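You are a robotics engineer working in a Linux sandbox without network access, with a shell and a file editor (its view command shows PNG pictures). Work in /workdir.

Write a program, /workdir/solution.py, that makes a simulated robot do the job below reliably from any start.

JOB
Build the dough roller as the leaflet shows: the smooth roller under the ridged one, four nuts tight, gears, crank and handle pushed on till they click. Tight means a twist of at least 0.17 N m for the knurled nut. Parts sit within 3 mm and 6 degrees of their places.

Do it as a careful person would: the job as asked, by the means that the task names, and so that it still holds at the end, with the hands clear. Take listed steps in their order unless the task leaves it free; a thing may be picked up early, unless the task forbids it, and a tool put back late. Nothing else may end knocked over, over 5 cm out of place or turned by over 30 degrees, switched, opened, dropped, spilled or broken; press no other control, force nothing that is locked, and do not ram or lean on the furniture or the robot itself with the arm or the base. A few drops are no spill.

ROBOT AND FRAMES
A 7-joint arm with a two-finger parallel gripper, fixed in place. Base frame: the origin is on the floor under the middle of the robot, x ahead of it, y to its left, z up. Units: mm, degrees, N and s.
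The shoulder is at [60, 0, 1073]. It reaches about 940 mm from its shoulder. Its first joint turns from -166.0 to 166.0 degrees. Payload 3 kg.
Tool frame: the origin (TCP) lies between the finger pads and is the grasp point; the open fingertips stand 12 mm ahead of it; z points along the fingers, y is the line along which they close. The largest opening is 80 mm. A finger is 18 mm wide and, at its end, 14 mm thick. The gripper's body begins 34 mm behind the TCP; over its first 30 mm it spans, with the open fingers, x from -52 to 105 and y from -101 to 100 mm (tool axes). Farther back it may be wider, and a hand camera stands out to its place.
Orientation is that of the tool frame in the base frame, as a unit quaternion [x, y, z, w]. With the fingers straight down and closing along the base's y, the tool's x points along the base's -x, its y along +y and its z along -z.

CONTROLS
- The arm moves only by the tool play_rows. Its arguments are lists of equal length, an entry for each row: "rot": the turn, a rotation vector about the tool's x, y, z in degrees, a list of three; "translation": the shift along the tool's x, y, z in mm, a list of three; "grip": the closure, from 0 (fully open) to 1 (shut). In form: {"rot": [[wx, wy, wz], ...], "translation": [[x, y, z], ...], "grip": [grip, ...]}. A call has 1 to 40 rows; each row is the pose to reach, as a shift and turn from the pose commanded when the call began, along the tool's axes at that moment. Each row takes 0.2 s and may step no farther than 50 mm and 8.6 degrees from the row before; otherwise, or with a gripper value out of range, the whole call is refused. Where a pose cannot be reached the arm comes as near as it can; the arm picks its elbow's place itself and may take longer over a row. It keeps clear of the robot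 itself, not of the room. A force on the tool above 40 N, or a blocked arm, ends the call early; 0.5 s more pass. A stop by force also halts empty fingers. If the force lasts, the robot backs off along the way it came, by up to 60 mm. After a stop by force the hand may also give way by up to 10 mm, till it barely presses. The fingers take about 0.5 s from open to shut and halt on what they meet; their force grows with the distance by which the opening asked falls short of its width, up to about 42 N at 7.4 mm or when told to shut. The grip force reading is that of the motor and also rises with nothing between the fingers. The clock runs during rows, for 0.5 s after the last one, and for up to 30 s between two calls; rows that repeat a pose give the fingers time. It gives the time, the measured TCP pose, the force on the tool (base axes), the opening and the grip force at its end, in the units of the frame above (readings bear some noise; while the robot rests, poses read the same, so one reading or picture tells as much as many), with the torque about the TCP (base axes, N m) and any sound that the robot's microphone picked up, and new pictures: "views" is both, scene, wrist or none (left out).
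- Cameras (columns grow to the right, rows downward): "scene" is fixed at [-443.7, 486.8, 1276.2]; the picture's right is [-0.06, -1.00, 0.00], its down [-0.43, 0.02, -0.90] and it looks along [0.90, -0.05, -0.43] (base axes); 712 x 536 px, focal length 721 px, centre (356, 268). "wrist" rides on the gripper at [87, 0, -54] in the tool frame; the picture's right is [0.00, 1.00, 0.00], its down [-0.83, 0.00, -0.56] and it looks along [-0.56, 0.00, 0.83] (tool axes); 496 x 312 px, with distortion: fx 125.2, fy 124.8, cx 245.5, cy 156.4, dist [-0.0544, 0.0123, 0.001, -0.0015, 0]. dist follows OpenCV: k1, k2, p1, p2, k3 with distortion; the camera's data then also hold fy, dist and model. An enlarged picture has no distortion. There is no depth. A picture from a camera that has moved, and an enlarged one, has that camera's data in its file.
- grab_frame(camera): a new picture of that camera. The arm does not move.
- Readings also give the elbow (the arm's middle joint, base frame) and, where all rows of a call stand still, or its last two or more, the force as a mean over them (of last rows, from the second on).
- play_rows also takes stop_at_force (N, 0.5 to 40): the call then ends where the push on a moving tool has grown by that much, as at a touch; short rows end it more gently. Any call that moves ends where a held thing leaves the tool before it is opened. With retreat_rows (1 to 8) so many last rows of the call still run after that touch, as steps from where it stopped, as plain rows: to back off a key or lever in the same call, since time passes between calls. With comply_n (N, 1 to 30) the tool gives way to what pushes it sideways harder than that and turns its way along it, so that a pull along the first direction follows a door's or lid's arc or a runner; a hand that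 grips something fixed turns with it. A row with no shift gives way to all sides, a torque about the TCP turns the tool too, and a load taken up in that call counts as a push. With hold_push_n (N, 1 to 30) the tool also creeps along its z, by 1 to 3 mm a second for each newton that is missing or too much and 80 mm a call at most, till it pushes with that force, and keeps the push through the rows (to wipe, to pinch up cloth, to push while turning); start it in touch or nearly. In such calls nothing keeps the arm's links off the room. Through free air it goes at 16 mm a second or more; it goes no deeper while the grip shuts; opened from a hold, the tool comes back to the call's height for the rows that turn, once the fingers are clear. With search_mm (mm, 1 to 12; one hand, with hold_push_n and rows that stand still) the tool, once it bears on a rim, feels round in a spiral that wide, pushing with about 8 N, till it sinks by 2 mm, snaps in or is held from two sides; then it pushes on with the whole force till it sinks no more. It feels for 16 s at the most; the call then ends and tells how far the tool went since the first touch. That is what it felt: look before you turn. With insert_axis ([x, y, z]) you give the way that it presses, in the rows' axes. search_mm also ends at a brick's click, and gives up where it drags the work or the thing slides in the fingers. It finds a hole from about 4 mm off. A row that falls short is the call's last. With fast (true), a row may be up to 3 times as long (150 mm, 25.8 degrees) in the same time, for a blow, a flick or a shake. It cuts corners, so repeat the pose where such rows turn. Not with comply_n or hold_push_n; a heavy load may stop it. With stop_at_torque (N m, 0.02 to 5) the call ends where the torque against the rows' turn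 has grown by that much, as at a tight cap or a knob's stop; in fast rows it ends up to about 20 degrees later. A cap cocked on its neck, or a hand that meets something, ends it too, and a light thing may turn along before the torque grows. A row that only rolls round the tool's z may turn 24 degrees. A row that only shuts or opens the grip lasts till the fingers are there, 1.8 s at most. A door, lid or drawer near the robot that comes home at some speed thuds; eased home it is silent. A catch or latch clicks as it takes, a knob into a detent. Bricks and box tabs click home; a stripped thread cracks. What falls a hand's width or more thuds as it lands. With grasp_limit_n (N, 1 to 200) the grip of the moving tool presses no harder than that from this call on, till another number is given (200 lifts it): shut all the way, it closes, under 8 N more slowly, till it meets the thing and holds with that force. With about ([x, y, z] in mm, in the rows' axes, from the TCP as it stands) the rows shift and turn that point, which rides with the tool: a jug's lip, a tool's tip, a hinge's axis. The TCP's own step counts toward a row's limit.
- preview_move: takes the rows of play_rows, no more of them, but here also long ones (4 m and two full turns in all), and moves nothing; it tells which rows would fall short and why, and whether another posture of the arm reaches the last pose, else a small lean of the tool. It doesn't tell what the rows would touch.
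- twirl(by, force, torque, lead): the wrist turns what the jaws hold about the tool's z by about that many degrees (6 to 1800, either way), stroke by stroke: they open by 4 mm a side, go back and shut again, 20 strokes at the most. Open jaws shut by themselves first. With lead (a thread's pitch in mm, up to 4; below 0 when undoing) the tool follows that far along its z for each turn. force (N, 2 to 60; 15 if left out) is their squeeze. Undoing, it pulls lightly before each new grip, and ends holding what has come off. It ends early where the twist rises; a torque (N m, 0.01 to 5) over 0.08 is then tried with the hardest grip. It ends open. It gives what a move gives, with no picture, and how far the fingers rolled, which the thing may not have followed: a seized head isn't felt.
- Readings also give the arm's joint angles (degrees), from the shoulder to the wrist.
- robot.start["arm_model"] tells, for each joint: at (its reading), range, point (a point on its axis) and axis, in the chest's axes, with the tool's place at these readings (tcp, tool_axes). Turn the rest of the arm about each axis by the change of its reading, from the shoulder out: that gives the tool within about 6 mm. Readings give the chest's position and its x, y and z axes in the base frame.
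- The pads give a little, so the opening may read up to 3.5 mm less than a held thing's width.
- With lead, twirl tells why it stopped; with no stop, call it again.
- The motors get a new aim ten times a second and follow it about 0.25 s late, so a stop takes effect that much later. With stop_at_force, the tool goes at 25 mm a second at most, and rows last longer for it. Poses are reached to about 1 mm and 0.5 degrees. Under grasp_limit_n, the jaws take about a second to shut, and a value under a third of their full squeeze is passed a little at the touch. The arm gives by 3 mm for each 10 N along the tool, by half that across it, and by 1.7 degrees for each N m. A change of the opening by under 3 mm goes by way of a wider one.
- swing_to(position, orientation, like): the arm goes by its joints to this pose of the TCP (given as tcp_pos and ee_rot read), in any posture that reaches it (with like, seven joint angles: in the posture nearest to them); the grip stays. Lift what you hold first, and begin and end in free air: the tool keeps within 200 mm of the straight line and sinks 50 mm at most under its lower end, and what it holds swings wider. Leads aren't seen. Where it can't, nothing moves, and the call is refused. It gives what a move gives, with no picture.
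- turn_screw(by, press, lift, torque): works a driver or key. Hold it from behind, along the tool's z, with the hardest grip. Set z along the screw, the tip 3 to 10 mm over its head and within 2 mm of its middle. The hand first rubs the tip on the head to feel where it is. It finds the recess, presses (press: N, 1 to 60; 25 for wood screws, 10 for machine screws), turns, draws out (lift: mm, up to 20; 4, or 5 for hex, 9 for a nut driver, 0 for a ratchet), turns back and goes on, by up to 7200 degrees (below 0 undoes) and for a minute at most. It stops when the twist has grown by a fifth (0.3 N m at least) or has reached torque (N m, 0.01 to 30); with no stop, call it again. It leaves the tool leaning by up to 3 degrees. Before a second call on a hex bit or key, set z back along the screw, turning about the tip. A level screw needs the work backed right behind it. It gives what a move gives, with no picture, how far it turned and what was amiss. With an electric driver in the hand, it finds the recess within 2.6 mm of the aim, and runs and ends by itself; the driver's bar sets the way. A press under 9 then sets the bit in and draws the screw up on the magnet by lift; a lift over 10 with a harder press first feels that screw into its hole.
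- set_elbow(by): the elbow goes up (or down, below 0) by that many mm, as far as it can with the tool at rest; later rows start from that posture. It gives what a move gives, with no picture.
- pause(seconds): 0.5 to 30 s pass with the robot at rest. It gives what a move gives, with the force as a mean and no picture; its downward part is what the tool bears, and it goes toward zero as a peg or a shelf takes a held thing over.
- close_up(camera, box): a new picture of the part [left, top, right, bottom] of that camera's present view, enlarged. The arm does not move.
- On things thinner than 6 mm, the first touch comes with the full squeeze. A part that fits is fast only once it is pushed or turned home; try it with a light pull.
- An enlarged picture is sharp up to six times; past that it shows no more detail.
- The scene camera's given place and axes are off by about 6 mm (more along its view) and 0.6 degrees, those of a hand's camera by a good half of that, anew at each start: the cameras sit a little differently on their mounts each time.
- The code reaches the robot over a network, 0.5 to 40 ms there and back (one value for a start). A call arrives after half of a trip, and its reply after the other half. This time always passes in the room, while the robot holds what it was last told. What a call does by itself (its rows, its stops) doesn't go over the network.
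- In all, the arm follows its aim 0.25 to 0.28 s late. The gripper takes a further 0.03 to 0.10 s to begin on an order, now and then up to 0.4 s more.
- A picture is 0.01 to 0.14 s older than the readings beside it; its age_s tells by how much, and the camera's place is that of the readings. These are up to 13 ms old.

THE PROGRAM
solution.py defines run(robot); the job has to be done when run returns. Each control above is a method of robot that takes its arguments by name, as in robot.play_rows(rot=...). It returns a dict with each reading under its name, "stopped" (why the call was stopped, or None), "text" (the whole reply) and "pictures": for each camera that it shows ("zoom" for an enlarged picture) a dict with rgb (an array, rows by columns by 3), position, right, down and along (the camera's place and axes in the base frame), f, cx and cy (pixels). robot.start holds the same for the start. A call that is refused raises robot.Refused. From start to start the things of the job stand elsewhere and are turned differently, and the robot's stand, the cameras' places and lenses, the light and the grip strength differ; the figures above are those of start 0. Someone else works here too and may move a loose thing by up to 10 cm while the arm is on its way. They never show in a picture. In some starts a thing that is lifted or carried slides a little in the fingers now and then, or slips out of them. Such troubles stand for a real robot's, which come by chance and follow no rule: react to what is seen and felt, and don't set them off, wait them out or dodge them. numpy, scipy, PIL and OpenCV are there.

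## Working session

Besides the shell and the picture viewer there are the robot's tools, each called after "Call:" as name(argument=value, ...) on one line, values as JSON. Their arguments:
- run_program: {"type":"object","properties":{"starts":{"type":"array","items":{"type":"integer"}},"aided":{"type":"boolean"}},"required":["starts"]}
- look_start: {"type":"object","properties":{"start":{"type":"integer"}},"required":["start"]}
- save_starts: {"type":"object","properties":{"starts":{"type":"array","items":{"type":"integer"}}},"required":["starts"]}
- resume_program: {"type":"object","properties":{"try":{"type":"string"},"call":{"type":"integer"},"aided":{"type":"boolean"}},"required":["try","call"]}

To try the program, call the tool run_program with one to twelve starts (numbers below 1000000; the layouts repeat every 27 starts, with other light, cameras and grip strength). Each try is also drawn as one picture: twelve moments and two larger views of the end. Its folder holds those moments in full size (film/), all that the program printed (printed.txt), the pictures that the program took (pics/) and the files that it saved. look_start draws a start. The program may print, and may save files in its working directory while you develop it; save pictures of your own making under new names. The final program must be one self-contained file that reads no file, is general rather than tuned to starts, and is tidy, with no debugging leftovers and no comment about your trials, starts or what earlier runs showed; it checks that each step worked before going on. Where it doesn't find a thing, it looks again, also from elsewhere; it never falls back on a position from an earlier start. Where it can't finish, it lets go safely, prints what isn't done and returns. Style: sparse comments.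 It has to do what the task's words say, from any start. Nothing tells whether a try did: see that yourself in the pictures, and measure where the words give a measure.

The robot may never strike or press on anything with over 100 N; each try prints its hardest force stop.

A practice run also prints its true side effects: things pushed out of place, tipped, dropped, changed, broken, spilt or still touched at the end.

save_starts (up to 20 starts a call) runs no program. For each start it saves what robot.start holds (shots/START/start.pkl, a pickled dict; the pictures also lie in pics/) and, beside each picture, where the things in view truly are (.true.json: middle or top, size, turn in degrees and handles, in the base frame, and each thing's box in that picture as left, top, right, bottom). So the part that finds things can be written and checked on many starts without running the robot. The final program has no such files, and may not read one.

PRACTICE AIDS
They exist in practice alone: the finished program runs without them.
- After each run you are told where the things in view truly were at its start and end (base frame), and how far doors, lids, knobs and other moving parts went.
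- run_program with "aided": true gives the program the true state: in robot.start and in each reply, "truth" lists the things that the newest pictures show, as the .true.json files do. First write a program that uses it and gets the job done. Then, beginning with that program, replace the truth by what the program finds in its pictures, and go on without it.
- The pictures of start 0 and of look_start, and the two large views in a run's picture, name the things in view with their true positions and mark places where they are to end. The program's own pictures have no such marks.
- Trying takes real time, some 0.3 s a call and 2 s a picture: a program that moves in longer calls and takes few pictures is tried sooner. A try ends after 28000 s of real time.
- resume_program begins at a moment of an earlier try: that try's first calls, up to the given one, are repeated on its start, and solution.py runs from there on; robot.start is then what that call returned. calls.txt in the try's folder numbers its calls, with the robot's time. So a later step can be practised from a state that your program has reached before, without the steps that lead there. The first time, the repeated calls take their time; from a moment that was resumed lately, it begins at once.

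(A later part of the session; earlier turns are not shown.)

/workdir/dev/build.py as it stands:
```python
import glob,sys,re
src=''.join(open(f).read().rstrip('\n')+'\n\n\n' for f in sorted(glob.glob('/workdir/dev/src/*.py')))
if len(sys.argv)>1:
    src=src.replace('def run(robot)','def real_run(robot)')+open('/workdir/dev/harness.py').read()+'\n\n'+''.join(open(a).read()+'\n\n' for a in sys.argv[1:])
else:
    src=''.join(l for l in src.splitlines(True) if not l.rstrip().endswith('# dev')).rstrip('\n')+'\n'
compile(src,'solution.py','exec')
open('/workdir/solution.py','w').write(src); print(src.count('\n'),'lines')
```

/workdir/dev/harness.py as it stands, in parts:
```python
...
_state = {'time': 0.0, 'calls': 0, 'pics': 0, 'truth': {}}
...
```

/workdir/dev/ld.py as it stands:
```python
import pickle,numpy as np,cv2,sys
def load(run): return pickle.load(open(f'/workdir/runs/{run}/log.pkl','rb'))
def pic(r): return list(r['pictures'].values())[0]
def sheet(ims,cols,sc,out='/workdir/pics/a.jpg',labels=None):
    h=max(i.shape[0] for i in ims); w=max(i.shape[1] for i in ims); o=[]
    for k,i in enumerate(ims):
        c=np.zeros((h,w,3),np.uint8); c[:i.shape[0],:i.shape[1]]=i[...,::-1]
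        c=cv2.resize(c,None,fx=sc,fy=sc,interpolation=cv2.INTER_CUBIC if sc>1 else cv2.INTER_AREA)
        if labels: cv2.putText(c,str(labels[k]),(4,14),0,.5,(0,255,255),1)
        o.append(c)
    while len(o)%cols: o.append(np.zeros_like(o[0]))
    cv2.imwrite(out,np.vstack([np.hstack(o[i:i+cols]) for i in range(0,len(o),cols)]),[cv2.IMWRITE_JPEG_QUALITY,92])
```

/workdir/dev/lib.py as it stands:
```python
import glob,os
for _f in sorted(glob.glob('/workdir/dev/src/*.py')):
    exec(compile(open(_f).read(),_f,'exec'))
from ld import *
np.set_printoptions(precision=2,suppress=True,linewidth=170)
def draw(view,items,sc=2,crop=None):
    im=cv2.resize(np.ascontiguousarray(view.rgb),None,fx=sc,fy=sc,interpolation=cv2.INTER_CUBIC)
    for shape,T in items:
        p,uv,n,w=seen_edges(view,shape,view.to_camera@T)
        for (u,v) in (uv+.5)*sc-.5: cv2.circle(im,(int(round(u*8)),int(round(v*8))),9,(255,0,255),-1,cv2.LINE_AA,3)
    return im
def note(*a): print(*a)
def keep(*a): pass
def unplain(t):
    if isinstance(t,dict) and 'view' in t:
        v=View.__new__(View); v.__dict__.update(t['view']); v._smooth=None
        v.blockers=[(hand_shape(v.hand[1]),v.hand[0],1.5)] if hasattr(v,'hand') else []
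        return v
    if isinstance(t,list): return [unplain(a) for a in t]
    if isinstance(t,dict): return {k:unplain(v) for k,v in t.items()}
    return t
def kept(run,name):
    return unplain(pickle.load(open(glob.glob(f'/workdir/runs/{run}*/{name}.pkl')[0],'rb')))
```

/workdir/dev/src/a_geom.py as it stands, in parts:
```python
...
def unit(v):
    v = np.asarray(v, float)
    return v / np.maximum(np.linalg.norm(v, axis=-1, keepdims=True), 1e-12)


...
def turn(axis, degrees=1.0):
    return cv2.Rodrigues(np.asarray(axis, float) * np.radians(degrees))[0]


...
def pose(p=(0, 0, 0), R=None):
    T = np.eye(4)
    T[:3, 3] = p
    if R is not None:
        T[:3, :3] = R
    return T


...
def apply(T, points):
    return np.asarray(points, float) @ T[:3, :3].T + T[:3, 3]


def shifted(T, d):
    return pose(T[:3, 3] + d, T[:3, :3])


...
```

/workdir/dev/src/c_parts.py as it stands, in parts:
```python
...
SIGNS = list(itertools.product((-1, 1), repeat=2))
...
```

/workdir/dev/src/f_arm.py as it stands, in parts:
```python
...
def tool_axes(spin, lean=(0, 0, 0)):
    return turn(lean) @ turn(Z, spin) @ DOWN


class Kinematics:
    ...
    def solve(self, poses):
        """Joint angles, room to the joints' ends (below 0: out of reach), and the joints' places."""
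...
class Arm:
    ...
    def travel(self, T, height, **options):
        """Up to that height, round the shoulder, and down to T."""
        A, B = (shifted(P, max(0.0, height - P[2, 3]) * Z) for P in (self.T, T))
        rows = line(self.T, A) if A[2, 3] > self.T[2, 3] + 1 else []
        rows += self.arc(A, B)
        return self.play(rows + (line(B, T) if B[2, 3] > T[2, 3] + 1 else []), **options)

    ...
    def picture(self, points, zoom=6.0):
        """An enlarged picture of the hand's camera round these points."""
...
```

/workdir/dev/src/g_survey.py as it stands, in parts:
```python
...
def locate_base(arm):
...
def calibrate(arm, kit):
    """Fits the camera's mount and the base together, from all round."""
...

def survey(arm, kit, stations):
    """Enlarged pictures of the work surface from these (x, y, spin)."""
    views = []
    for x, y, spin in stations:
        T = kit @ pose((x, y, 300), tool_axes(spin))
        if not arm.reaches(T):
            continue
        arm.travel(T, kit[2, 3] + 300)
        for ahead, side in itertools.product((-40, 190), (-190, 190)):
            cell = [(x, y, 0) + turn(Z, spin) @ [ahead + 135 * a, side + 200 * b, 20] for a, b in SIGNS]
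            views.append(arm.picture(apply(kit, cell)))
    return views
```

Call:
run_program(starts=[0,1,5,8], aided=true)

```text
start 0: the program ran to its end; ended at 40 s after 46 calls; force stops 0; side effects: none; picture: runs/007_start0/film.png
truly, at the start (base frame, mm): feed block middle [287.0, 744.0, 786.0], turned 102.0 degrees; outlet ramp middle [537.0, 643.0, 777.0], turned 120.0 degrees; tall block middle [165.0, 659.0, 767.0], turned 150.0 degrees; tall block middle [508.0, 507.0, 779.0], turned 2.0 degrees; middle block middle [269.0, 474.0, 773.0], turned -119.0 degrees; middle block middle [447.0, 404.0, 773.0], turned -146.0 degrees; cap block middle [449.0, 708.0, 764.0], turned -13.0 degrees; cap block middle [684.0, 268.0, 764.0], turned -15.0 degrees; smooth roller middle [494.0, 287.0, 774.0], turned -135.0 degrees; ridged roller middle [661.0, 120.0, 774.0], turned -135.0 degrees; guard plate middle [387.0, 585.0, 772.0], turned -45.0 degrees; gear middle [764.0, 161.0, 772.0], turned -135.0 degrees; gear middle [817.0, 214.0, 772.0], turned -135.0 degrees; roller crank middle [855.0, 137.0, 771.0], turned -135.0 degrees; crank handle middle [804.0, 69.0, 767.0], turned -135.0 degrees; knurled nut middle [800.0, 241.0, 759.0], turned -139.0 degrees
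truly, at the end (base frame, mm): feed block middle [287.0, 744.0, 786.0], turned 102.0 degrees; outlet ramp middle [537.0, 643.0, 777.0], turned 120.0 degrees; tall block middle [165.0, 659.0, 767.0], turned 150.0 degrees; tall block middle [508.0, 507.0, 779.0], turned 2.0 degrees; middle block middle [269.0, 474.0, 773.0], turned -119.0 degrees; middle block middle [447.0, 404.0, 773.0], turned -146.0 degrees; cap block middle [449.0, 708.0, 764.0], turned -13.0 degrees; cap block middle [684.0, 268.0, 764.0], turned -15.0 degrees; smooth roller middle [494.0, 287.0, 774.0], turned -135.0 degrees; ridged roller middle [661.0, 120.0, 774.0], turned -135.0 degrees; guard plate middle [387.0, 585.0, 772.0], turned -45.0 degrees; gear middle [764.0, 161.0, 772.0], turned -135.0 degrees; gear middle [817.0, 214.0, 772.0], turned -135.0 degrees; roller crank middle [855.0, 137.0, 771.0], turned -135.0 degrees; crank handle middle [804.0, 69.0, 767.0], turned -135.0 degrees; knurled nut middle [800.0, 241.0, 759.0], turned -139.0 degrees
ok 28 39.9

start 1: the program ran to its end; ended at 50 s after 51 calls; force stops 0; side effects: none; picture: runs/007_start1/film.png
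truly, at the start (base frame, mm): feed block middle [419.0, 672.0, 790.0], turned -59.0 degrees; outlet ramp middle [193.0, 682.0, 765.0], turned 134.0 degrees; tall block middle [223.0, 538.0, 779.0], turned -87.0 degrees; tall block middle [150.0, 619.0, 748.0], turned 179.0 degrees; middle block middle [295.0, 514.0, 773.0], turned -45.0 degrees; middle block middle [578.0, 686.0, 773.0], turned -104.0 degrees; cap block middle [336.0, 466.0, 764.0], turned -179.0 degrees; cap block middle [501.0, 487.0, 764.0], turned 122.0 degrees; smooth roller middle [494.0, 287.0, 774.0], turned -135.0 degrees; ridged roller middle [661.0, 120.0, 774.0], turned -135.0 degrees; guard plate middle [387.0, 585.0, 772.0], turned -45.0 degrees; gear middle [764.0, 161.0, 772.0], turned -135.0 degrees; gear middle [817.0, 214.0, 772.0], turned -135.0 degrees; roller crank middle [855.0, 137.0, 771.0], turned -135.0 degrees; crank handle middle [804.0, 69.0, 767.0], turned -135.0 degrees; knurled nut middle [911.0, 220.0, 759.0], turned 141.0 degrees
truly, at the end (base frame, mm): feed block middle [419.0, 672.0, 790.0], turned -59.0 degrees; outlet ramp middle [193.0, 682.0, 765.0], turned 134.0 degrees; tall block middle [223.0, 538.0, 779.0], turned -87.0 degrees; tall block middle [150.0, 619.0, 748.0], turned 179.0 degrees; middle block middle [295.0, 514.0, 773.0], turned -45.0 degrees; middle block middle [578.0, 686.0, 773.0], turned -104.0 degrees; cap block middle [336.0, 466.0, 764.0], turned -179.0 degrees; cap block middle [501.0, 487.0, 764.0], turned 122.0 degrees; smooth roller middle [494.0, 287.0, 774.0], turned -135.0 degrees; ridged roller middle [661.0, 120.0, 774.0], turned -135.0 degrees; guard plate middle [387.0, 585.0, 772.0], turned -45.0 degrees; gear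 middle [764.0, 161.0, 772.0], turned -135.0 degrees; gear middle [817.0, 214.0, 772.0], turned -135.0 degrees; roller crank middle [855.0, 137.0, 771.0], turned -135.0 degrees; crank handle middle [804.0, 69.0, 767.0], turned -135.0 degrees; knurled nut middle [911.0, 220.0, 759.0], turned 141.0 degrees
ok 28 49.8

start 5: the program ran to its end; ended at 58 s after 56 calls; force stops 0; side effects: none; picture: runs/007_start5/film.png
truly, at the start (base frame, mm): feed block middle [682.0, 333.0, 783.0], turned -18.0 degrees; outlet ramp middle [814.0, -40.0, 777.0], turned 143.0 degrees; tall block middle [508.0, 146.0, 779.0], turned -20.0 degrees; tall block middle [582.0, 315.0, 775.0], turned 20.0 degrees; middle block middle [623.0, 0.0, 773.0], turned 127.0 degrees; middle block middle [748.0, 115.0, 773.0], turned -85.0 degrees; cap block middle [539.0, 15.0, 764.0], turned -116.0 degrees; cap block middle [737.0, 220.0, 764.0], turned -163.0 degrees; smooth roller middle [502.0, -146.0, 774.0], turned 180.0 degrees; ridged roller middle [502.0, -382.0, 774.0], turned 180.0 degrees; guard plate middle [637.0, 140.0, 772.0], turned -90.0 degrees; gear middle [604.0, -426.0, 772.0], turned -180.0 degrees; gear middle [679.0, -426.0, 772.0], turned -180.0 degrees; roller crank middle [651.0, -508.0, 771.0], turned -180.0 degrees; crank handle middle [567.0, -520.0, 767.0], turned 180.0 degrees; knurled nut middle [617.0, -291.0, 759.0], turned 105.0 degrees
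truly, at the end (base frame, mm): feed block middle [682.0, 333.0, 783.0], turned -18.0 degrees; outlet ramp middle [814.0, -40.0, 777.0], turned 143.0 degrees; tall block middle [508.0, 146.0, 779.0], turned -20.0 degrees; tall block middle [582.0, 315.0, 775.0], turned 20.0 degrees; middle block middle [623.0, 0.0, 773.0], turned 127.0 degrees; middle block middle [748.0, 115.0, 773.0], turned -85.0 degrees; cap block middle [539.0, 15.0, 764.0], turned -116.0 degrees; cap block middle [737.0, 220.0, 764.0], turned -163.0 degrees; smooth roller middle [502.0, -146.0, 774.0], turned 180.0 degrees; ridged roller middle [502.0, -382.0, 774.0], turned 180.0 degrees; guard plate middle [637.0, 140.0, 772.0], turned -90.0 degrees; gear middle [604.0, -426.0, 772.0], turned -180.0 degrees; gear middle [679.0, -426.0, 772.0], turned -180.0 degrees; roller crank middle [651.0, -508.0, 771.0], turned -180.0 degrees; crank handle middle [567.0, -520.0, 767.0], turned 180.0 degrees; knurled nut middle [617.0, -291.0, 759.0], turned 105.0 degrees
ok 32 58.3

start 8: the program ran to its end; ended at 58 s after 56 calls; force stops 0; side effects: none; picture: runs/007_start8/film.png
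truly, at the start (base frame, mm): feed block middle [663.0, 240.0, 790.0], turned 88.0 degrees; outlet ramp middle [737.0, 18.0, 777.0], turned 102.0 degrees; tall block middle [762.0, 207.0, 779.0], turned -22.0 degrees; tall block middle [405.0, 336.0, 748.0], turned 174.0 degrees; middle block middle [454.0, 139.0, 773.0], turned -73.0 degrees; middle block middle [505.0, 323.0, 748.0], turned -68.0 degrees; cap block middle [479.0, 234.0, 764.0], turned 152.0 degrees; cap block middle [409.0, 59.0, 764.0], turned -163.0 degrees; smooth roller middle [452.0, -146.0, 774.0], turned 180.0 degrees; ridged roller middle [452.0, -382.0, 774.0], turned 180.0 degrees; guard plate middle [587.0, 140.0, 772.0], turned -90.0 degrees; gear middle [554.0, -426.0, 772.0], turned -180.0 degrees; gear middle [629.0, -426.0, 772.0], turned -180.0 degrees; roller crank middle [601.0, -507.0, 771.0], turned -180.0 degrees; crank handle middle [517.0, -520.0, 767.0], turned 180.0 degrees; knurled nut middle [510.0, -588.0, 759.0], turned 6.0 degrees
truly, at the end (base frame, mm): feed block middle [663.0, 240.0, 790.0], turned 88.0 degrees; outlet ramp middle [737.0, 18.0, 777.0], turned 102.0 degrees; tall block middle [762.0, 207.0, 779.0], turned -22.0 degrees; tall block middle [405.0, 336.0, 748.0], turned 174.0 degrees; middle block middle [454.0, 139.0, 773.0], turned -73.0 degrees; middle block middle [505.0, 323.0, 748.0], turned -68.0 degrees; cap block middle [479.0, 234.0, 764.0], turned 152.0 degrees; cap block middle [409.0, 59.0, 764.0], turned -163.0 degrees; smooth roller middle [452.0, -146.0, 774.0], turned 180.0 degrees; ridged roller middle [452.0, -382.0, 774.0], turned 180.0 degrees; guard plate middle [587.0, 140.0, 772.0], turned -90.0 degrees; gear middle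 [554.0, -426.0, 772.0], turned -180.0 degrees; gear middle [629.0, -426.0, 772.0], turned -180.0 degrees; roller crank middle [601.0, -507.0, 771.0], turned -180.0 degrees; crank handle middle [517.0, -520.0, 767.0], turned 180.0 degrees; knurled nut middle [510.0, -588.0, 759.0], turned 6.0 degrees
ok 32 57.4
```

```bash
cd /workdir; cat runs/007_*/log.txt; cd dev; python - <<'E'
from lib import *
d=kept('007_start8','survey')
sheet([v.rgb for v in d['views']],4,0.8,labels=range(40))
E
```

```text
[3 3] base 0.58 0.98 0.32 [616.11 401.74 745.96]
[11 15] mount [-1.53 -7.78  4.44 -0.34 -0.01 -0.01  0.79 -1.49 -8.02  0.3  -0.15  0.03] [0.18 0.13 0.27 0.07 0.09 0.15 0.61 0.44 0.35 0.07 0.1  0.15] 0.97 0.35
[3 3] base 0.50 0.26 0.63 [608.63 372.44 779.89]
[6 6] base 0.75 0.97 0.38 [607.96 402.44 747.89]
[16 22] mount [ 4.11 -0.97  1.88 -0.03 -0.14  0.1  -2.82  0.67 -1.35  0.22 -0.17 -0.14] [0.1  0.1  0.24 0.06 0.06 0.14 0.55 0.37 0.31 0.06 0.09 0.13] 0.96 0.38
[3 3] base 0.55 0.32 0.60 [ 644.43 -176.79  773.37]
[6 7] base 0.77 0.97 0.43 [ 662.78 -149.44  745.05]
[16 24] mount [ 0.57 -0.59  5.84  0.19 -0.13  0.12  0.29  1.05 -3.4   0.14 -0.22 -0.1 ] [0.1  0.1  0.25 0.06 0.06 0.15 0.56 0.38 0.34 0.06 0.09 0.14] 0.95 0.46
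[3 2] base 0.54 0.30 0.68 [ 594.04 -180.15  772.77]
[6 6] base 0.86 0.96 0.50 [ 616.98 -152.33  754.26]
[16 24] mount [-2.28 -5.1  -4.39  0.09 -0.13  0.16  2.9  -0.28  0.85  0.2   0.17  0.11] [0.11 0.12 0.27 0.07 0.06 0.14 0.57 0.39 0.34 0.07 0.09 0.13] 0.94 0.51
```

View /workdir/pics/a.jpg

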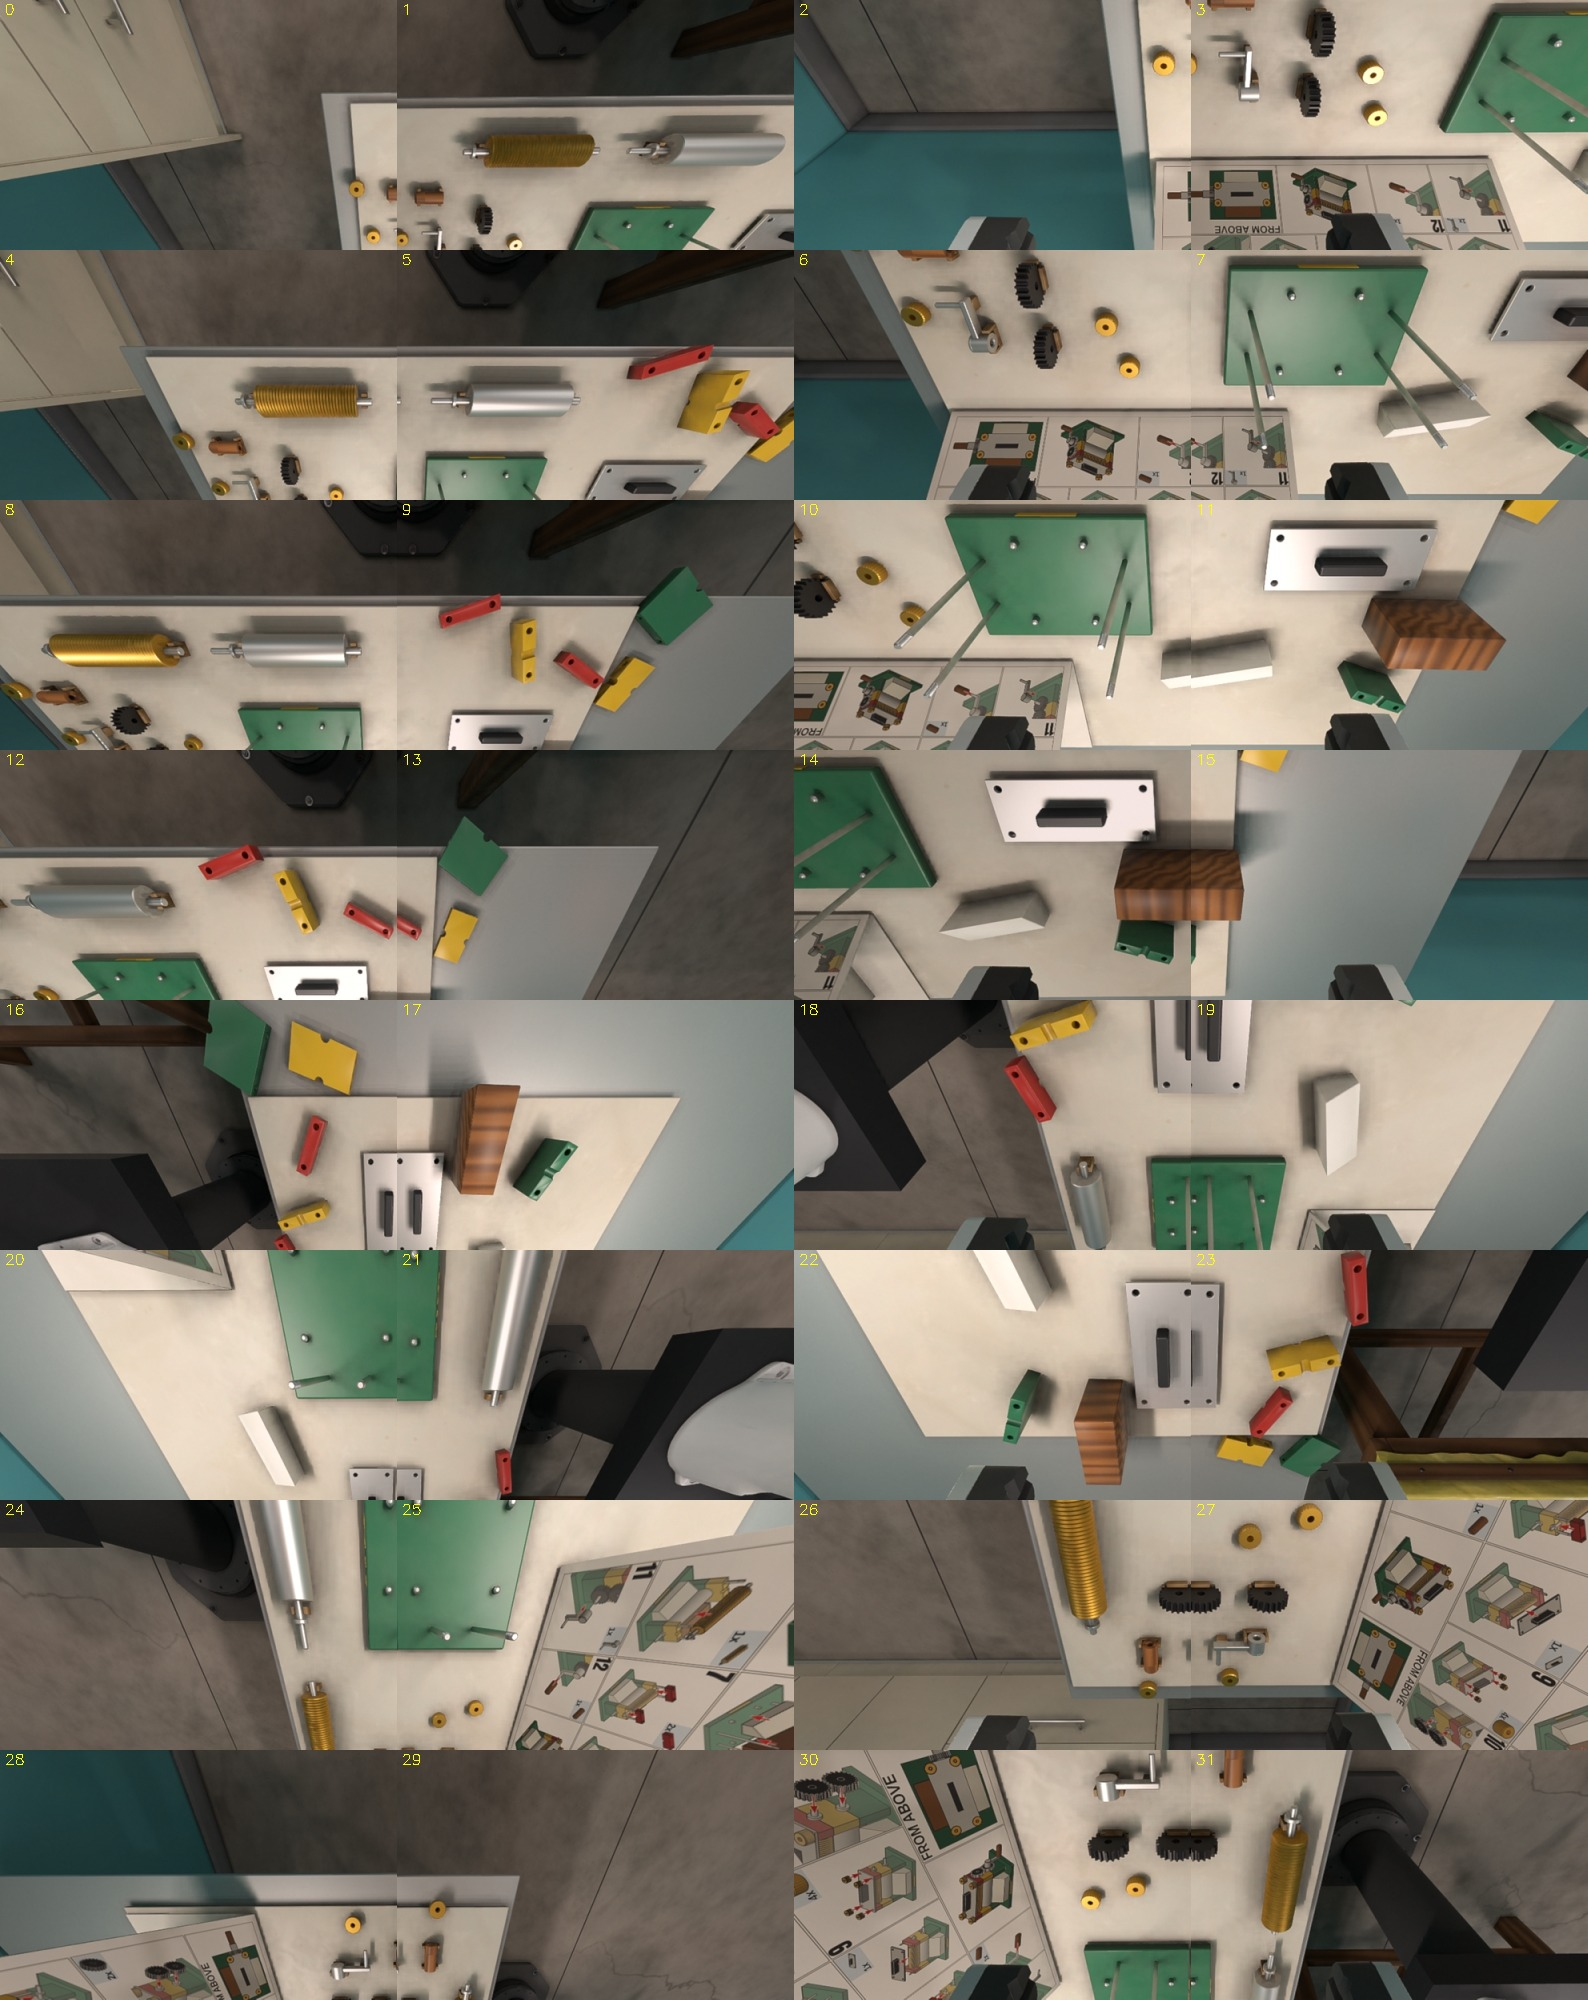

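```bash
cd /workdir/dev; python - <<'E'
s=open('src/g_survey.py').read()
i=s.index('def survey')
s=s[:i]+'''def within_reach(arm, T):
    inward = unit((arm.kinematics.shoulder - T[:3, 3]) * [1, 1, 0])
    poses = [shifted(T, d * inward) for d in range(0, 400, 25)]
    return poses[int(np.argmax(arm.kinematics.solve(poses)[1] > 6))]


def survey(arm, kit, stations):
    """Enlarged pictures of the work surface from these (x, spin)."""
    views = []
    for x, spin in stations:
        arm.travel(within_reach(arm, kit @ pose((x, -20, 300), tool_axes(spin))), kit[2, 3] + 300)
        for ahead, side in itertools.product((-100, 110), (-170, 170) if spin == 90 else (-70, 70)):
            cell = [(x, -10, 20) + turn(Z, spin) @ [ahead + 130 * a, side + 190 * b, 0] for a, b in SIGNS]
            if abs(np.mean(cell, 0)[0]) < 520:
                views.append(arm.picture(apply(kit, cell)))
    return views
'''
open('src/g_survey.py','w').write(s)
E
cat > x_survey.py <<'E'
def experiment(robot):
    arm = Arm(robot)
    kit = calibrate(arm, locate_base(arm))
    st=[(390,90),(130,90),(-130,90),(-390,90),(-380,0),(-280,180),(250,0),(380,180)]
    views = survey(arm, kit, st)
    keep('survey', dict(views=views, kit=kit, mount=arm.mount, truth=_state['start_truth'], shoulder=arm.kinematics.shoulder))
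    print('ok', len(views), _state['time'])
E
python build.py x_survey.py
```

```text
849 lines
```

Call:
run_program(starts=[2,3,6,9,11,14,17,19])

```text
start 2: the program ran to its end; ended at 54 s after 50 calls; force stops 0; side effects: none; picture: runs/008_start2/film.png
truly, at the start (base frame, mm): feed block middle [406.0, 632.0, 790.0], turned -4.0 degrees; outlet ramp middle [499.0, 557.0, 777.0], turned 45.0 degrees; tall block middle [102.0, 448.0, 779.0], turned -72.0 degrees; tall block middle [166.0, 647.0, 748.0], turned -3.0 degrees; middle block middle [515.0, 451.0, 773.0], turned -170.0 degrees; middle block middle [191.0, 403.0, 773.0], turned -103.0 degrees; cap block middle [259.0, 337.0, 764.0], turned -45.0 degrees; cap block middle [346.0, 539.0, 764.0], turned -175.0 degrees; smooth roller middle [388.0, 181.0, 774.0], turned -135.0 degrees; ridged roller middle [555.0, 14.0, 774.0], turned -135.0 degrees; guard plate middle [281.0, 479.0, 772.0], turned -45.0 degrees; gear middle [658.0, 55.0, 772.0], turned -135.0 degrees; gear middle [711.0, 108.0, 772.0], turned -135.0 degrees; roller crank middle [748.0, 31.0, 771.0], turned -135.0 degrees; crank handle middle [698.0, -37.0, 767.0], turned -135.0 degrees; knurled nut middle [614.0, 133.0, 759.0], turned -122.0 degrees
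truly, at the end (base frame, mm): feed block middle [406.0, 632.0, 790.0], turned -4.0 degrees; outlet ramp middle [499.0, 557.0, 777.0], turned 45.0 degrees; tall block middle [102.0, 448.0, 779.0], turned -72.0 degrees; tall block middle [166.0, 647.0, 748.0], turned -3.0 degrees; middle block middle [515.0, 451.0, 773.0], turned -170.0 degrees; middle block middle [191.0, 403.0, 773.0], turned -103.0 degrees; cap block middle [259.0, 337.0, 764.0], turned -45.0 degrees; cap block middle [346.0, 539.0, 764.0], turned -175.0 degrees; smooth roller middle [388.0, 181.0, 774.0], turned -135.0 degrees; ridged roller middle [555.0, 14.0, 774.0], turned -135.0 degrees; guard plate middle [281.0, 479.0, 772.0], turned -45.0 degrees; gear middle [658.0, 55.0, 772.0], turned -135.0 degrees; gear middle [711.0, 108.0, 772.0], turned -135.0 degrees; roller crank middle [748.0, 31.0, 771.0], turned -135.0 degrees; crank handle middle [698.0, -37.0, 767.0], turned -135.0 degrees; knurled nut middle [614.0, 133.0, 759.0], turned -122.0 degrees
ok 28 54.1

start 3: the program ran to its end; ended at 51 s after 50 calls; force stops 0; side effects: none; picture: runs/008_start3/film.png
truly, at the start (base frame, mm): feed block middle [297.0, 754.0, 790.0], turned -31.0 degrees; outlet ramp middle [418.0, 693.0, 777.0], turned 57.0 degrees; tall block middle [68.0, 515.0, 779.0], turned 28.0 degrees; tall block middle [269.0, 404.0, 779.0], turned 148.0 degrees; middle block middle [222.0, 723.0, 773.0], turned -152.0 degrees; middle block middle [105.0, 688.0, 769.0], turned 48.0 degrees; cap block middle [382.0, 535.0, 764.0], turned 2.0 degrees; cap block middle [201.0, 492.0, 764.0], turned -19.0 degrees; smooth roller middle [352.0, 288.0, 774.0], turned -135.0 degrees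; ridged roller middle [519.0, 121.0, 774.0], turned -135.0 degrees; guard plate middle [245.0, 585.0, 772.0], turned -45.0 degrees; gear middle [622.0, 161.0, 772.0], turned -135.0 degrees; gear middle [675.0, 215.0, 772.0], turned -135.0 degrees; roller crank middle [713.0, 137.0, 771.0], turned -135.0 degrees; crank handle middle [662.0, 69.0, 767.0], turned -135.0 degrees; knurled nut middle [498.0, 535.0, 759.0], turned -169.0 degrees
truly, at the end (base frame, mm): feed block middle [297.0, 754.0, 790.0], turned -31.0 degrees; outlet ramp middle [418.0, 693.0, 777.0], turned 57.0 degrees; tall block middle [68.0, 515.0, 779.0], turned 28.0 degrees; tall block middle [269.0, 404.0, 779.0], turned 148.0 degrees; middle block middle [222.0, 723.0, 773.0], turned -152.0 degrees; middle block middle [105.0, 688.0, 769.0], turned 48.0 degrees; cap block middle [382.0, 535.0, 764.0], turned 2.0 degrees; cap block middle [201.0, 492.0, 764.0], turned -19.0 degrees; smooth roller middle [352.0, 288.0, 774.0], turned -135.0 degrees; ridged roller middle [519.0, 121.0, 774.0], turned -135.0 degrees; guard plate middle [245.0, 585.0, 772.0], turned -45.0 degrees; gear middle [622.0, 161.0, 772.0], turned -135.0 degrees; gear middle [675.0, 215.0, 772.0], turned -135.0 degrees; roller crank middle [713.0, 137.0, 771.0], turned -135.0 degrees; crank handle middle [662.0, 69.0, 767.0], turned -135.0 degrees; knurled nut middle [498.0, 535.0, 759.0], turned -169.0 degrees
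ok 28 50.7

start 6: the program ran to its end; ended at 55 s after 52 calls; force stops 0; side effects: none; picture: runs/008_start6/film.png
truly, at the start (base frame, mm): feed block middle [425.0, 697.0, 790.0], turned 150.0 degrees; outlet ramp middle [544.0, 623.0, 777.0], turned -85.0 degrees; tall block middle [205.0, 578.0, 775.0], turned 39.0 degrees; tall block middle [174.0, 503.0, 779.0], turned 57.0 degrees; middle block middle [463.0, 394.0, 773.0], turned -100.0 degrees; middle block middle [293.0, 674.0, 768.0], turned -161.0 degrees; cap block middle [337.0, 410.0, 764.0], turned 120.0 degrees; cap block middle [354.0, 337.0, 764.0], turned -178.0 degrees; smooth roller middle [494.0, 217.0, 774.0], turned -135.0 degrees; ridged roller middle [661.0, 50.0, 774.0], turned -135.0 degrees; guard plate middle [387.0, 514.0, 772.0], turned -45.0 degrees; gear middle [764.0, 91.0, 772.0], turned -135.0 degrees; gear middle [817.0, 144.0, 772.0], turned -135.0 degrees; roller crank middle [855.0, 66.0, 771.0], turned -135.0 degrees; crank handle middle [804.0, -1.0, 767.0], turned -135.0 degrees; knurled nut middle [683.0, 465.0, 759.0], turned -54.0 degrees
truly, at the end (base frame, mm): feed block middle [425.0, 697.0, 790.0], turned 150.0 degrees; outlet ramp middle [544.0, 623.0, 777.0], turned -85.0 degrees; tall block middle [205.0, 578.0, 775.0], turned 39.0 degrees; tall block middle [174.0, 503.0, 779.0], turned 57.0 degrees; middle block middle [463.0, 394.0, 773.0], turned -100.0 degrees; middle block middle [293.0, 674.0, 768.0], turned -161.0 degrees; cap block middle [337.0, 410.0, 764.0], turned 120.0 degrees; cap block middle [354.0, 337.0, 764.0], turned -178.0 degrees; smooth roller middle [494.0, 217.0, 774.0], turned -135.0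 degrees; ridged roller middle [661.0, 50.0, 774.0], turned -135.0 degrees; guard plate middle [387.0, 514.0, 772.0], turned -45.0 degrees; gear middle [764.0, 91.0, 772.0], turned -135.0 degrees; gear middle [817.0, 144.0, 772.0], turned -135.0 degrees; roller crank middle [855.0, 66.0, 771.0], turned -135.0 degrees; crank handle middle [804.0, -1.0, 767.0], turned -135.0 degrees; knurled nut middle [683.0, 465.0, 759.0], turned -54.0 degrees
ok 28 55.1

start 9: the program ran to its end; ended at 54 s after 52 calls; force stops 0; side effects: none; picture: runs/008_start9/film.png
truly, at the start (base frame, mm): feed block middle [448.0, 620.0, 790.0], turned -48.0 degrees; outlet ramp middle [597.0, 506.0, 777.0], turned 65.0 degrees; tall block middle [182.0, 653.0, 748.0], turned -121.0 degrees; tall block middle [174.0, 516.0, 779.0], turned -31.0 degrees; middle block middle [388.0, 364.0, 773.0], turned 149.0 degrees; middle block middle [305.0, 313.0, 773.0], turned -46.0 degrees; cap block middle [242.0, 407.0, 764.0], turned 41.0 degrees; cap block middle [81.0, 572.0, 752.0], turned -130.0 degrees; smooth roller middle [423.0, 217.0, 774.0], turned -135.0 degrees; ridged roller middle [590.0, 50.0, 774.0], turned -135.0 degrees; guard plate middle [316.0, 514.0, 772.0], turned -45.0 degrees; gear middle [693.0, 91.0, 772.0], turned -135.0 degrees; gear middle [746.0, 144.0, 772.0], turned -135.0 degrees; roller crank middle [784.0, 66.0, 771.0], turned -135.0 degrees; crank handle middle [733.0, -1.0, 767.0], turned -135.0 degrees; knurled nut middle [803.0, -78.0, 747.0], turned 12.0 degrees
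truly, at the end (base frame, mm): feed block middle [448.0, 620.0, 790.0], turned -48.0 degrees; outlet ramp middle [597.0, 506.0, 777.0], turned 65.0 degrees; tall block middle [182.0, 653.0, 748.0], turned -121.0 degrees; tall block middle [174.0, 516.0, 779.0], turned -31.0 degrees; middle block middle [388.0, 364.0, 773.0], turned 149.0 degrees; middle block middle [305.0, 313.0, 773.0], turned -46.0 degrees; cap block middle [242.0, 407.0, 764.0], turned 41.0 degrees; cap block middle [81.0, 572.0, 752.0], turned -130.0 degrees; smooth roller middle [423.0, 217.0, 774.0], turned -135.0 degrees; ridged roller middle [590.0, 50.0, 774.0], turned -135.0 degrees; guard plate middle [316.0, 514.0, 772.0], turned -45.0 degrees; gear middle [693.0, 91.0, 772.0], turned -135.0 degrees; gear middle [746.0, 144.0, 772.0], turned -135.0 degrees; roller crank middle [784.0, 66.0, 771.0], turned -135.0 degrees; crank handle middle [733.0, -1.0, 767.0], turned -135.0 degrees; knurled nut middle [803.0, -78.0, 747.0], turned 12.0 degrees
ok 28 54.3

start 11: the program ran to its end; ended at 16 s after 11 calls; force stops 0; side effects: none; picture: runs/008_start11/film.png
truly, at the start (base frame, mm): feed block middle [183.0, 768.0, 787.0], turned 164.0 degrees; outlet ramp middle [371.0, 643.0, 777.0], turned 64.0 degrees; tall block middle [89.0, 671.0, 775.0], turned 63.0 degrees; tall block middle [320.0, 744.0, 779.0], turned 48.0 degrees; middle block middle [136.0, 506.0, 773.0], turned 145.0 degrees; middle block middle [225.0, 379.0, 773.0], turned 42.0 degrees; cap block middle [112.0, 576.0, 764.0], turned -149.0 degrees; cap block middle [341.0, 499.0, 764.0], turned -65.0 degrees; smooth roller middle [352.0, 287.0, 774.0], turned -135.0 degrees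; ridged roller middle [520.0, 120.0, 774.0], turned -135.0 degrees; guard plate middle [245.0, 585.0, 772.0], turned -45.0 degrees; gear middle [622.0, 161.0, 772.0], turned -135.0 degrees; gear middle [675.0, 214.0, 772.0], turned -135.0 degrees; roller crank middle [713.0, 137.0, 771.0], turned -135.0 degrees; crank handle middle [662.0, 69.0, 767.0], turned -135.0 degrees; knurled nut middle [541.0, 275.0, 759.0], turned 57.0 degrees
truly, at the end (base frame, mm): feed block middle [183.0, 768.0, 787.0], turned 164.0 degrees; outlet ramp middle [371.0, 643.0, 777.0], turned 64.0 degrees; tall block middle [89.0, 671.0, 775.0], turned 63.0 degrees; tall block middle [320.0, 744.0, 779.0], turned 48.0 degrees; middle block middle [136.0, 506.0, 773.0], turned 145.0 degrees; middle block middle [225.0, 379.0, 773.0], turned 42.0 degrees; cap block middle [112.0, 576.0, 764.0], turned -149.0 degrees; cap block middle [341.0, 499.0, 764.0], turned -65.0 degrees; smooth roller middle [352.0, 287.0, 774.0], turned -135.0 degrees; ridged roller middle [520.0, 120.0, 774.0], turned -135.0 degrees; guard plate middle [245.0, 585.0, 772.0], turned -45.0 degrees; gear middle [622.0, 161.0, 772.0], turned -135.0 degrees; gear middle [675.0, 214.0, 772.0], turned -135.0 degrees; roller crank middle [713.0, 137.0, 771.0], turned -135.0 degrees; crank handle middle [662.0, 69.0, 767.0], turned -135.0 degrees; knurled nut middle [541.0, 275.0, 759.0], turned 57.0 degrees
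Traceback (most recent call last):
  File "solution.py", line 835, in run
    experiment(Recorder(robot))
    ~~~~~~~~~~^^^^^^^^^^^^^^^^^
  File "solution.py", line 843, in experiment
    kit = calibrate(arm, locate_base(arm))
  File "solution.py", line 756, in calibrate
    raise Trouble('the base could not be measured')
<run_path>.Trouble: the base could not be measured

start 14: the program ran to its end; ended at 48 s after 48 calls; force stops 0; side effects: none; picture: runs/008_start14/film.png
truly, at the start (base frame, mm): feed block middle [259.0, 764.0, 790.0], turned -123.0 degrees; outlet ramp middle [342.0, 702.0, 777.0], turned 94.0 degrees; tall block middle [98.0, 583.0, 779.0], turned -96.0 degrees; tall block middle [206.0, 845.0, 777.0], turned -161.0 degrees; middle block middle [171.0, 403.0, 773.0], turned -122.0 degrees; middle block middle [24.0, 673.0, 761.0], turned -52.0 degrees; cap block middle [308.0, 522.0, 764.0], turned 179.0 degrees; cap block middle [452.0, 658.0, 764.0], turned -1.0 degrees; smooth roller middle [317.0, 323.0, 774.0], turned -135.0 degrees; ridged roller middle [484.0, 156.0, 774.0], turned -135.0 degrees; guard plate middle [210.0, 620.0, 772.0], turned -45.0 degrees; gear middle [587.0, 197.0, 772.0], turned -135.0 degrees; gear middle [640.0, 250.0, 772.0], turned -135.0 degrees; roller crank middle [678.0, 172.0, 771.0], turned -135.0 degrees; crank handle middle [627.0, 105.0, 767.0], turned -135.0 degrees; knurled nut middle [607.0, 355.0, 759.0], turned 161.0 degrees
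truly, at the end (base frame, mm): feed block middle [259.0, 764.0, 790.0], turned -123.0 degrees; outlet ramp middle [342.0, 702.0, 777.0], turned 94.0 degrees; tall block middle [98.0, 583.0, 779.0], turned -96.0 degrees; tall block middle [206.0, 845.0, 777.0], turned -161.0 degrees; middle block middle [171.0, 403.0, 773.0], turned -122.0 degrees; middle block middle [24.0, 673.0, 761.0], turned -52.0 degrees; cap block middle [308.0, 522.0, 764.0], turned 179.0 degrees; cap block middle [452.0, 658.0, 764.0], turned -1.0 degrees; smooth roller middle [317.0, 323.0, 774.0], turned -135.0 degrees; ridged roller middle [484.0, 156.0, 774.0], turned -135.0 degrees; guard plate middle [210.0, 620.0, 772.0], turned -45.0 degrees; gear middle [587.0, 197.0, 772.0], turned -135.0 degrees; gear middle [640.0, 250.0, 772.0], turned -135.0 degrees; roller crank middle [678.0, 172.0, 771.0], turned -135.0 degrees; crank handle middle [627.0, 105.0, 767.0], turned -135.0 degrees; knurled nut middle [607.0, 355.0, 759.0], turned 161.0 degrees
ok 28 47.7

start 17: the program ran to its end; ended at 21 s after 16 calls; force stops 0; side effects: none; picture: runs/008_start17/film.png
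truly, at the start (base frame, mm): feed block middle [312.0, 814.0, 790.0], turned -48.0 degrees; outlet ramp middle [489.0, 672.0, 777.0], turned -143.0 degrees; tall block middle [154.0, 760.0, 773.0], turned 67.0 degrees; tall block middle [153.0, 585.0, 779.0], turned -45.0 degrees; middle block middle [141.0, 619.0, 773.0], turned 131.0 degrees; middle block middle [90.0, 702.0, 761.0], turned 147.0 degrees; cap block middle [40.0, 619.0, 760.0], turned 17.0 degrees; cap block middle [379.0, 533.0, 764.0], turned 88.0 degrees; smooth roller middle [388.0, 323.0, 774.0], turned -135.0 degrees; ridged roller middle [555.0, 156.0, 774.0], turned -135.0 degrees; guard plate middle [281.0, 620.0, 772.0], turned -45.0 degrees; gear middle [658.0, 197.0, 772.0], turned -135.0 degrees; gear middle [711.0, 250.0, 772.0], turned -135.0 degrees; roller crank middle [748.0, 172.0, 771.0], turned -135.0 degrees; crank handle middle [698.0, 105.0, 767.0], turned -135.0 degrees; knurled nut middle [527.0, 568.0, 759.0], turned -65.0 degrees
truly, at the end (base frame, mm): feed block middle [312.0, 814.0, 790.0], turned -48.0 degrees; outlet ramp middle [489.0, 672.0, 777.0], turned -143.0 degrees; tall block middle [154.0, 760.0, 773.0], turned 67.0 degrees; tall block middle [153.0, 585.0, 779.0], turned -45.0 degrees; middle block middle [141.0, 619.0, 773.0], turned 131.0 degrees; middle block middle [90.0, 702.0, 761.0], turned 147.0 degrees; cap block middle [40.0, 619.0, 760.0], turned 17.0 degrees; cap block middle [379.0, 533.0, 764.0], turned 88.0 degrees; smooth roller middle [388.0, 323.0, 774.0], turned -135.0 degrees; ridged roller middle [555.0, 156.0, 774.0], turned -135.0 degrees; guard plate middle [281.0, 620.0, 772.0], turned -45.0 degrees; gear middle [658.0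, 197.0, 772.0], turned -135.0 degrees; gear middle [711.0, 250.0, 772.0], turned -135.0 degrees; roller crank middle [748.0, 172.0, 771.0], turned -135.0 degrees; crank handle middle [698.0, 105.0, 767.0], turned -135.0 degrees; knurled nut middle [527.0, 568.0, 759.0], turned -65.0 degrees
Traceback (most recent call last):
  File "solution.py", line 835, in run
    experiment(Recorder(robot))
    ~~~~~~~~~~^^^^^^^^^^^^^^^^^
  File "solution.py", line 843, in experiment
    kit = calibrate(arm, locate_base(arm))
  File "solution.py", line 756, in calibrate
    raise Trouble('the base could not be measured')
<run_path>.Trouble: the base could not be measured

start 19: the program ran to its end; ended at 56 s after 52 calls; force stops 0; side effects: none; picture: runs/008_start19/film.png
truly, at the start (base frame, mm): feed block middle [169.0, 815.0, 762.0], turned 15.0 degrees; outlet ramp middle [200.0, 538.0, 777.0], turned 164.0 degrees; tall block middle [133.0, 659.0, 779.0], turned 65.0 degrees; tall block middle [71.0, 697.0, 767.0], turned -25.0 degrees; middle block middle [278.0, 414.0, 773.0], turned 116.0 degrees; middle block middle [89.0, 604.0, 773.0], turned -93.0 degrees; cap block middle [526.0, 576.0, 764.0], turned -173.0 degrees; cap block middle [342.0, 732.0, 764.0], turned 52.0 degrees; smooth roller middle [388.0, 323.0, 774.0], turned -135.0 degrees; ridged roller middle [555.0, 156.0, 774.0], turned -135.0 degrees; guard plate middle [281.0, 620.0, 772.0], turned -45.0 degrees; gear middle [658.0, 197.0, 772.0], turned -135.0 degrees; gear middle [711.0, 250.0, 772.0], turned -135.0 degrees; roller crank middle [748.0, 172.0, 771.0], turned -135.0 degrees; crank handle middle [698.0, 105.0, 767.0], turned -135.0 degrees; knurled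 nut middle [566.0, 248.0, 759.0], turned 103.0 degrees
truly, at the end (base frame, mm): feed block middle [169.0, 815.0, 762.0], turned 15.0 degrees; outlet ramp middle [200.0, 538.0, 777.0], turned 164.0 degrees; tall block middle [133.0, 659.0, 779.0], turned 65.0 degrees; tall block middle [71.0, 697.0, 767.0], turned -25.0 degrees; middle block middle [278.0, 414.0, 773.0], turned 116.0 degrees; middle block middle [89.0, 604.0, 773.0], turned -93.0 degrees; cap block middle [526.0, 576.0, 764.0], turned -173.0 degrees; cap block middle [342.0, 732.0, 764.0], turned 52.0 degrees; smooth roller middle [388.0, 323.0, 774.0], turned -135.0 degrees; ridged roller middle [555.0, 156.0, 774.0], turned -135.0 degrees; guard plate middle [281.0, 620.0, 772.0], turned -45.0 degrees; gear middle [658.0, 197.0, 772.0], turned -135.0 degrees; gear middle [711.0, 250.0, 772.0], turned -135.0 degrees; roller crank middle [748.0, 172.0, 771.0], turned -135.0 degrees; crank handle middle [698.0, 105.0, 767.0], turned -135.0 degrees; knurled nut middle [566.0, 248.0, 759.0], turned 103.0 degrees
ok 28 56.0
```

```bash
cd /workdir; for r in runs/008_*; do echo $r; grep -E "base|mount" $r/log.txt | grep '^\[' | cut -c1-120; done; ls runs/008_start11/pics; cd dev; python - <<'E'
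from lib import *
ims=[cv2.imread(f)[...,::-1] for r in (11,17) for f in sorted(glob.glob(f'/workdir/runs/008_start{r}/pics/*.png'))[1:7] if 'scene' not in f]
sheet(ims,4,0.7,labels=range(40))
E
```

```text
runs/008_start11
[3 2] base 0.55 0.54 0.64 [465.94 372.44 779.84]
[11 16] mount [ -1.87  10.39   1.05   0.13   0.04  -0.28  -1.6   -1.65 -13.56   0.18   0.08   0.12] [0.31 0.25 0.91 0.16
runs/008_start14
[3 2] base 0.25 0.29 0.69 [166.85 436.27 877.33]
[6 5] base 0.83 0.94 0.44 [431.96 435.74 743.87]
[12 15] mount [ 1.46 -0.8   5.32  0.28  0.11 -0.06 -0.08  3.12 -3.9  -0.16 -0.28  0.07] [0.13 0.15 0.49 0.09 0.09 0.31 0
runs/008_start17
[3 2] base 0.48 0.23 0.63 [622.52 428.19 699.36]
[6 5] base 0.79 0.59 0.62 [524.66 433.19 736.43]
[16 21] mount [-3.47 -6.39 -1.38  0.12  0.02  0.27  0.93 -1.58 -6.85  0.13 -0.03 -0.23] [0.25 0.29 0.55 0.15 0.14 0.32 1
runs/008_start19
[3 3] base 0.44 0.27 0.64 [518.62 391.48 816.15]
[6 7] base 0.86 0.96 0.46 [503.88 435.89 749.75]
[16 24] mount [ 1.63 -1.5   0.72 -0.12  0.08  0.26 -1.83  0.   -2.11  0.3   0.1  -0.07] [0.1  0.11 0.25 0.06 0.06 0.14 0
runs/008_start2
[3 4] base 0.63 0.27 0.66 [599.29 276.98 732.19]
[6 6] base 0.85 0.94 0.40 [505.34 295.04 747.82]
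[14 21] mount [ 1.76 -3.33  2.55 -0.1   0.    0.28 -0.85 -1.51 -5.49  0.14  0.12 -0.16] [0.11 0.11 0.32 0.06 0.07 0.18 0
runs/008_start3
[3 2] base 0.54 0.42 0.49 [460.25 367.36 784.01]
[6 5] base 0.84 0.95 0.37 [469.33 393.52 755.98]
[14 18] mount [-3.73  1.   -5.08  0.05  0.25  0.03  1.85 -2.74  5.52 -0.31  0.26  0.02] [0.12 0.11 0.31 0.06 0.07 0.19 0
runs/008_start6
[3 4] base 0.63 0.24 0.52 [695.34 311.8  699.11]
[6 7] base 0.86 0.95 0.35 [610.68 334.46 753.48]
[16 23] mount [ 4.65 -6.03 -2.59 -0.46 -0.22  0.08 -2.09 -2.48 -3.12  0.61 -0.1  -0.06] [0.1  0.11 0.25 0.06 0.06 0.14 0
runs/008_start9
[3 3] base 0.52 0.25 0.54 [542.67 295.96 778.49]
[6 6] base 0.84 0.96 0.42 [536.04 327.89 752.23]
[16 22] mount [ 3.29  1.01 -1.86  0.24 -0.18  0.29 -4.63 -1.13 -1.71  0.1   0.15 -0.05] [0.1  0.11 0.25 0.06 0.06 0.15 0
000_scene.json
000_scene.png
000_wrist.json
000_wrist.png
002_wrist.json
002_wrist.png
003_zoom.json
003_zoom.png
006_zoom.json
006_zoom.png
008_zoom.json
008_zoom.png
011_zoom.json
011_zoom.png
013_zoom.json
013_zoom.png
```

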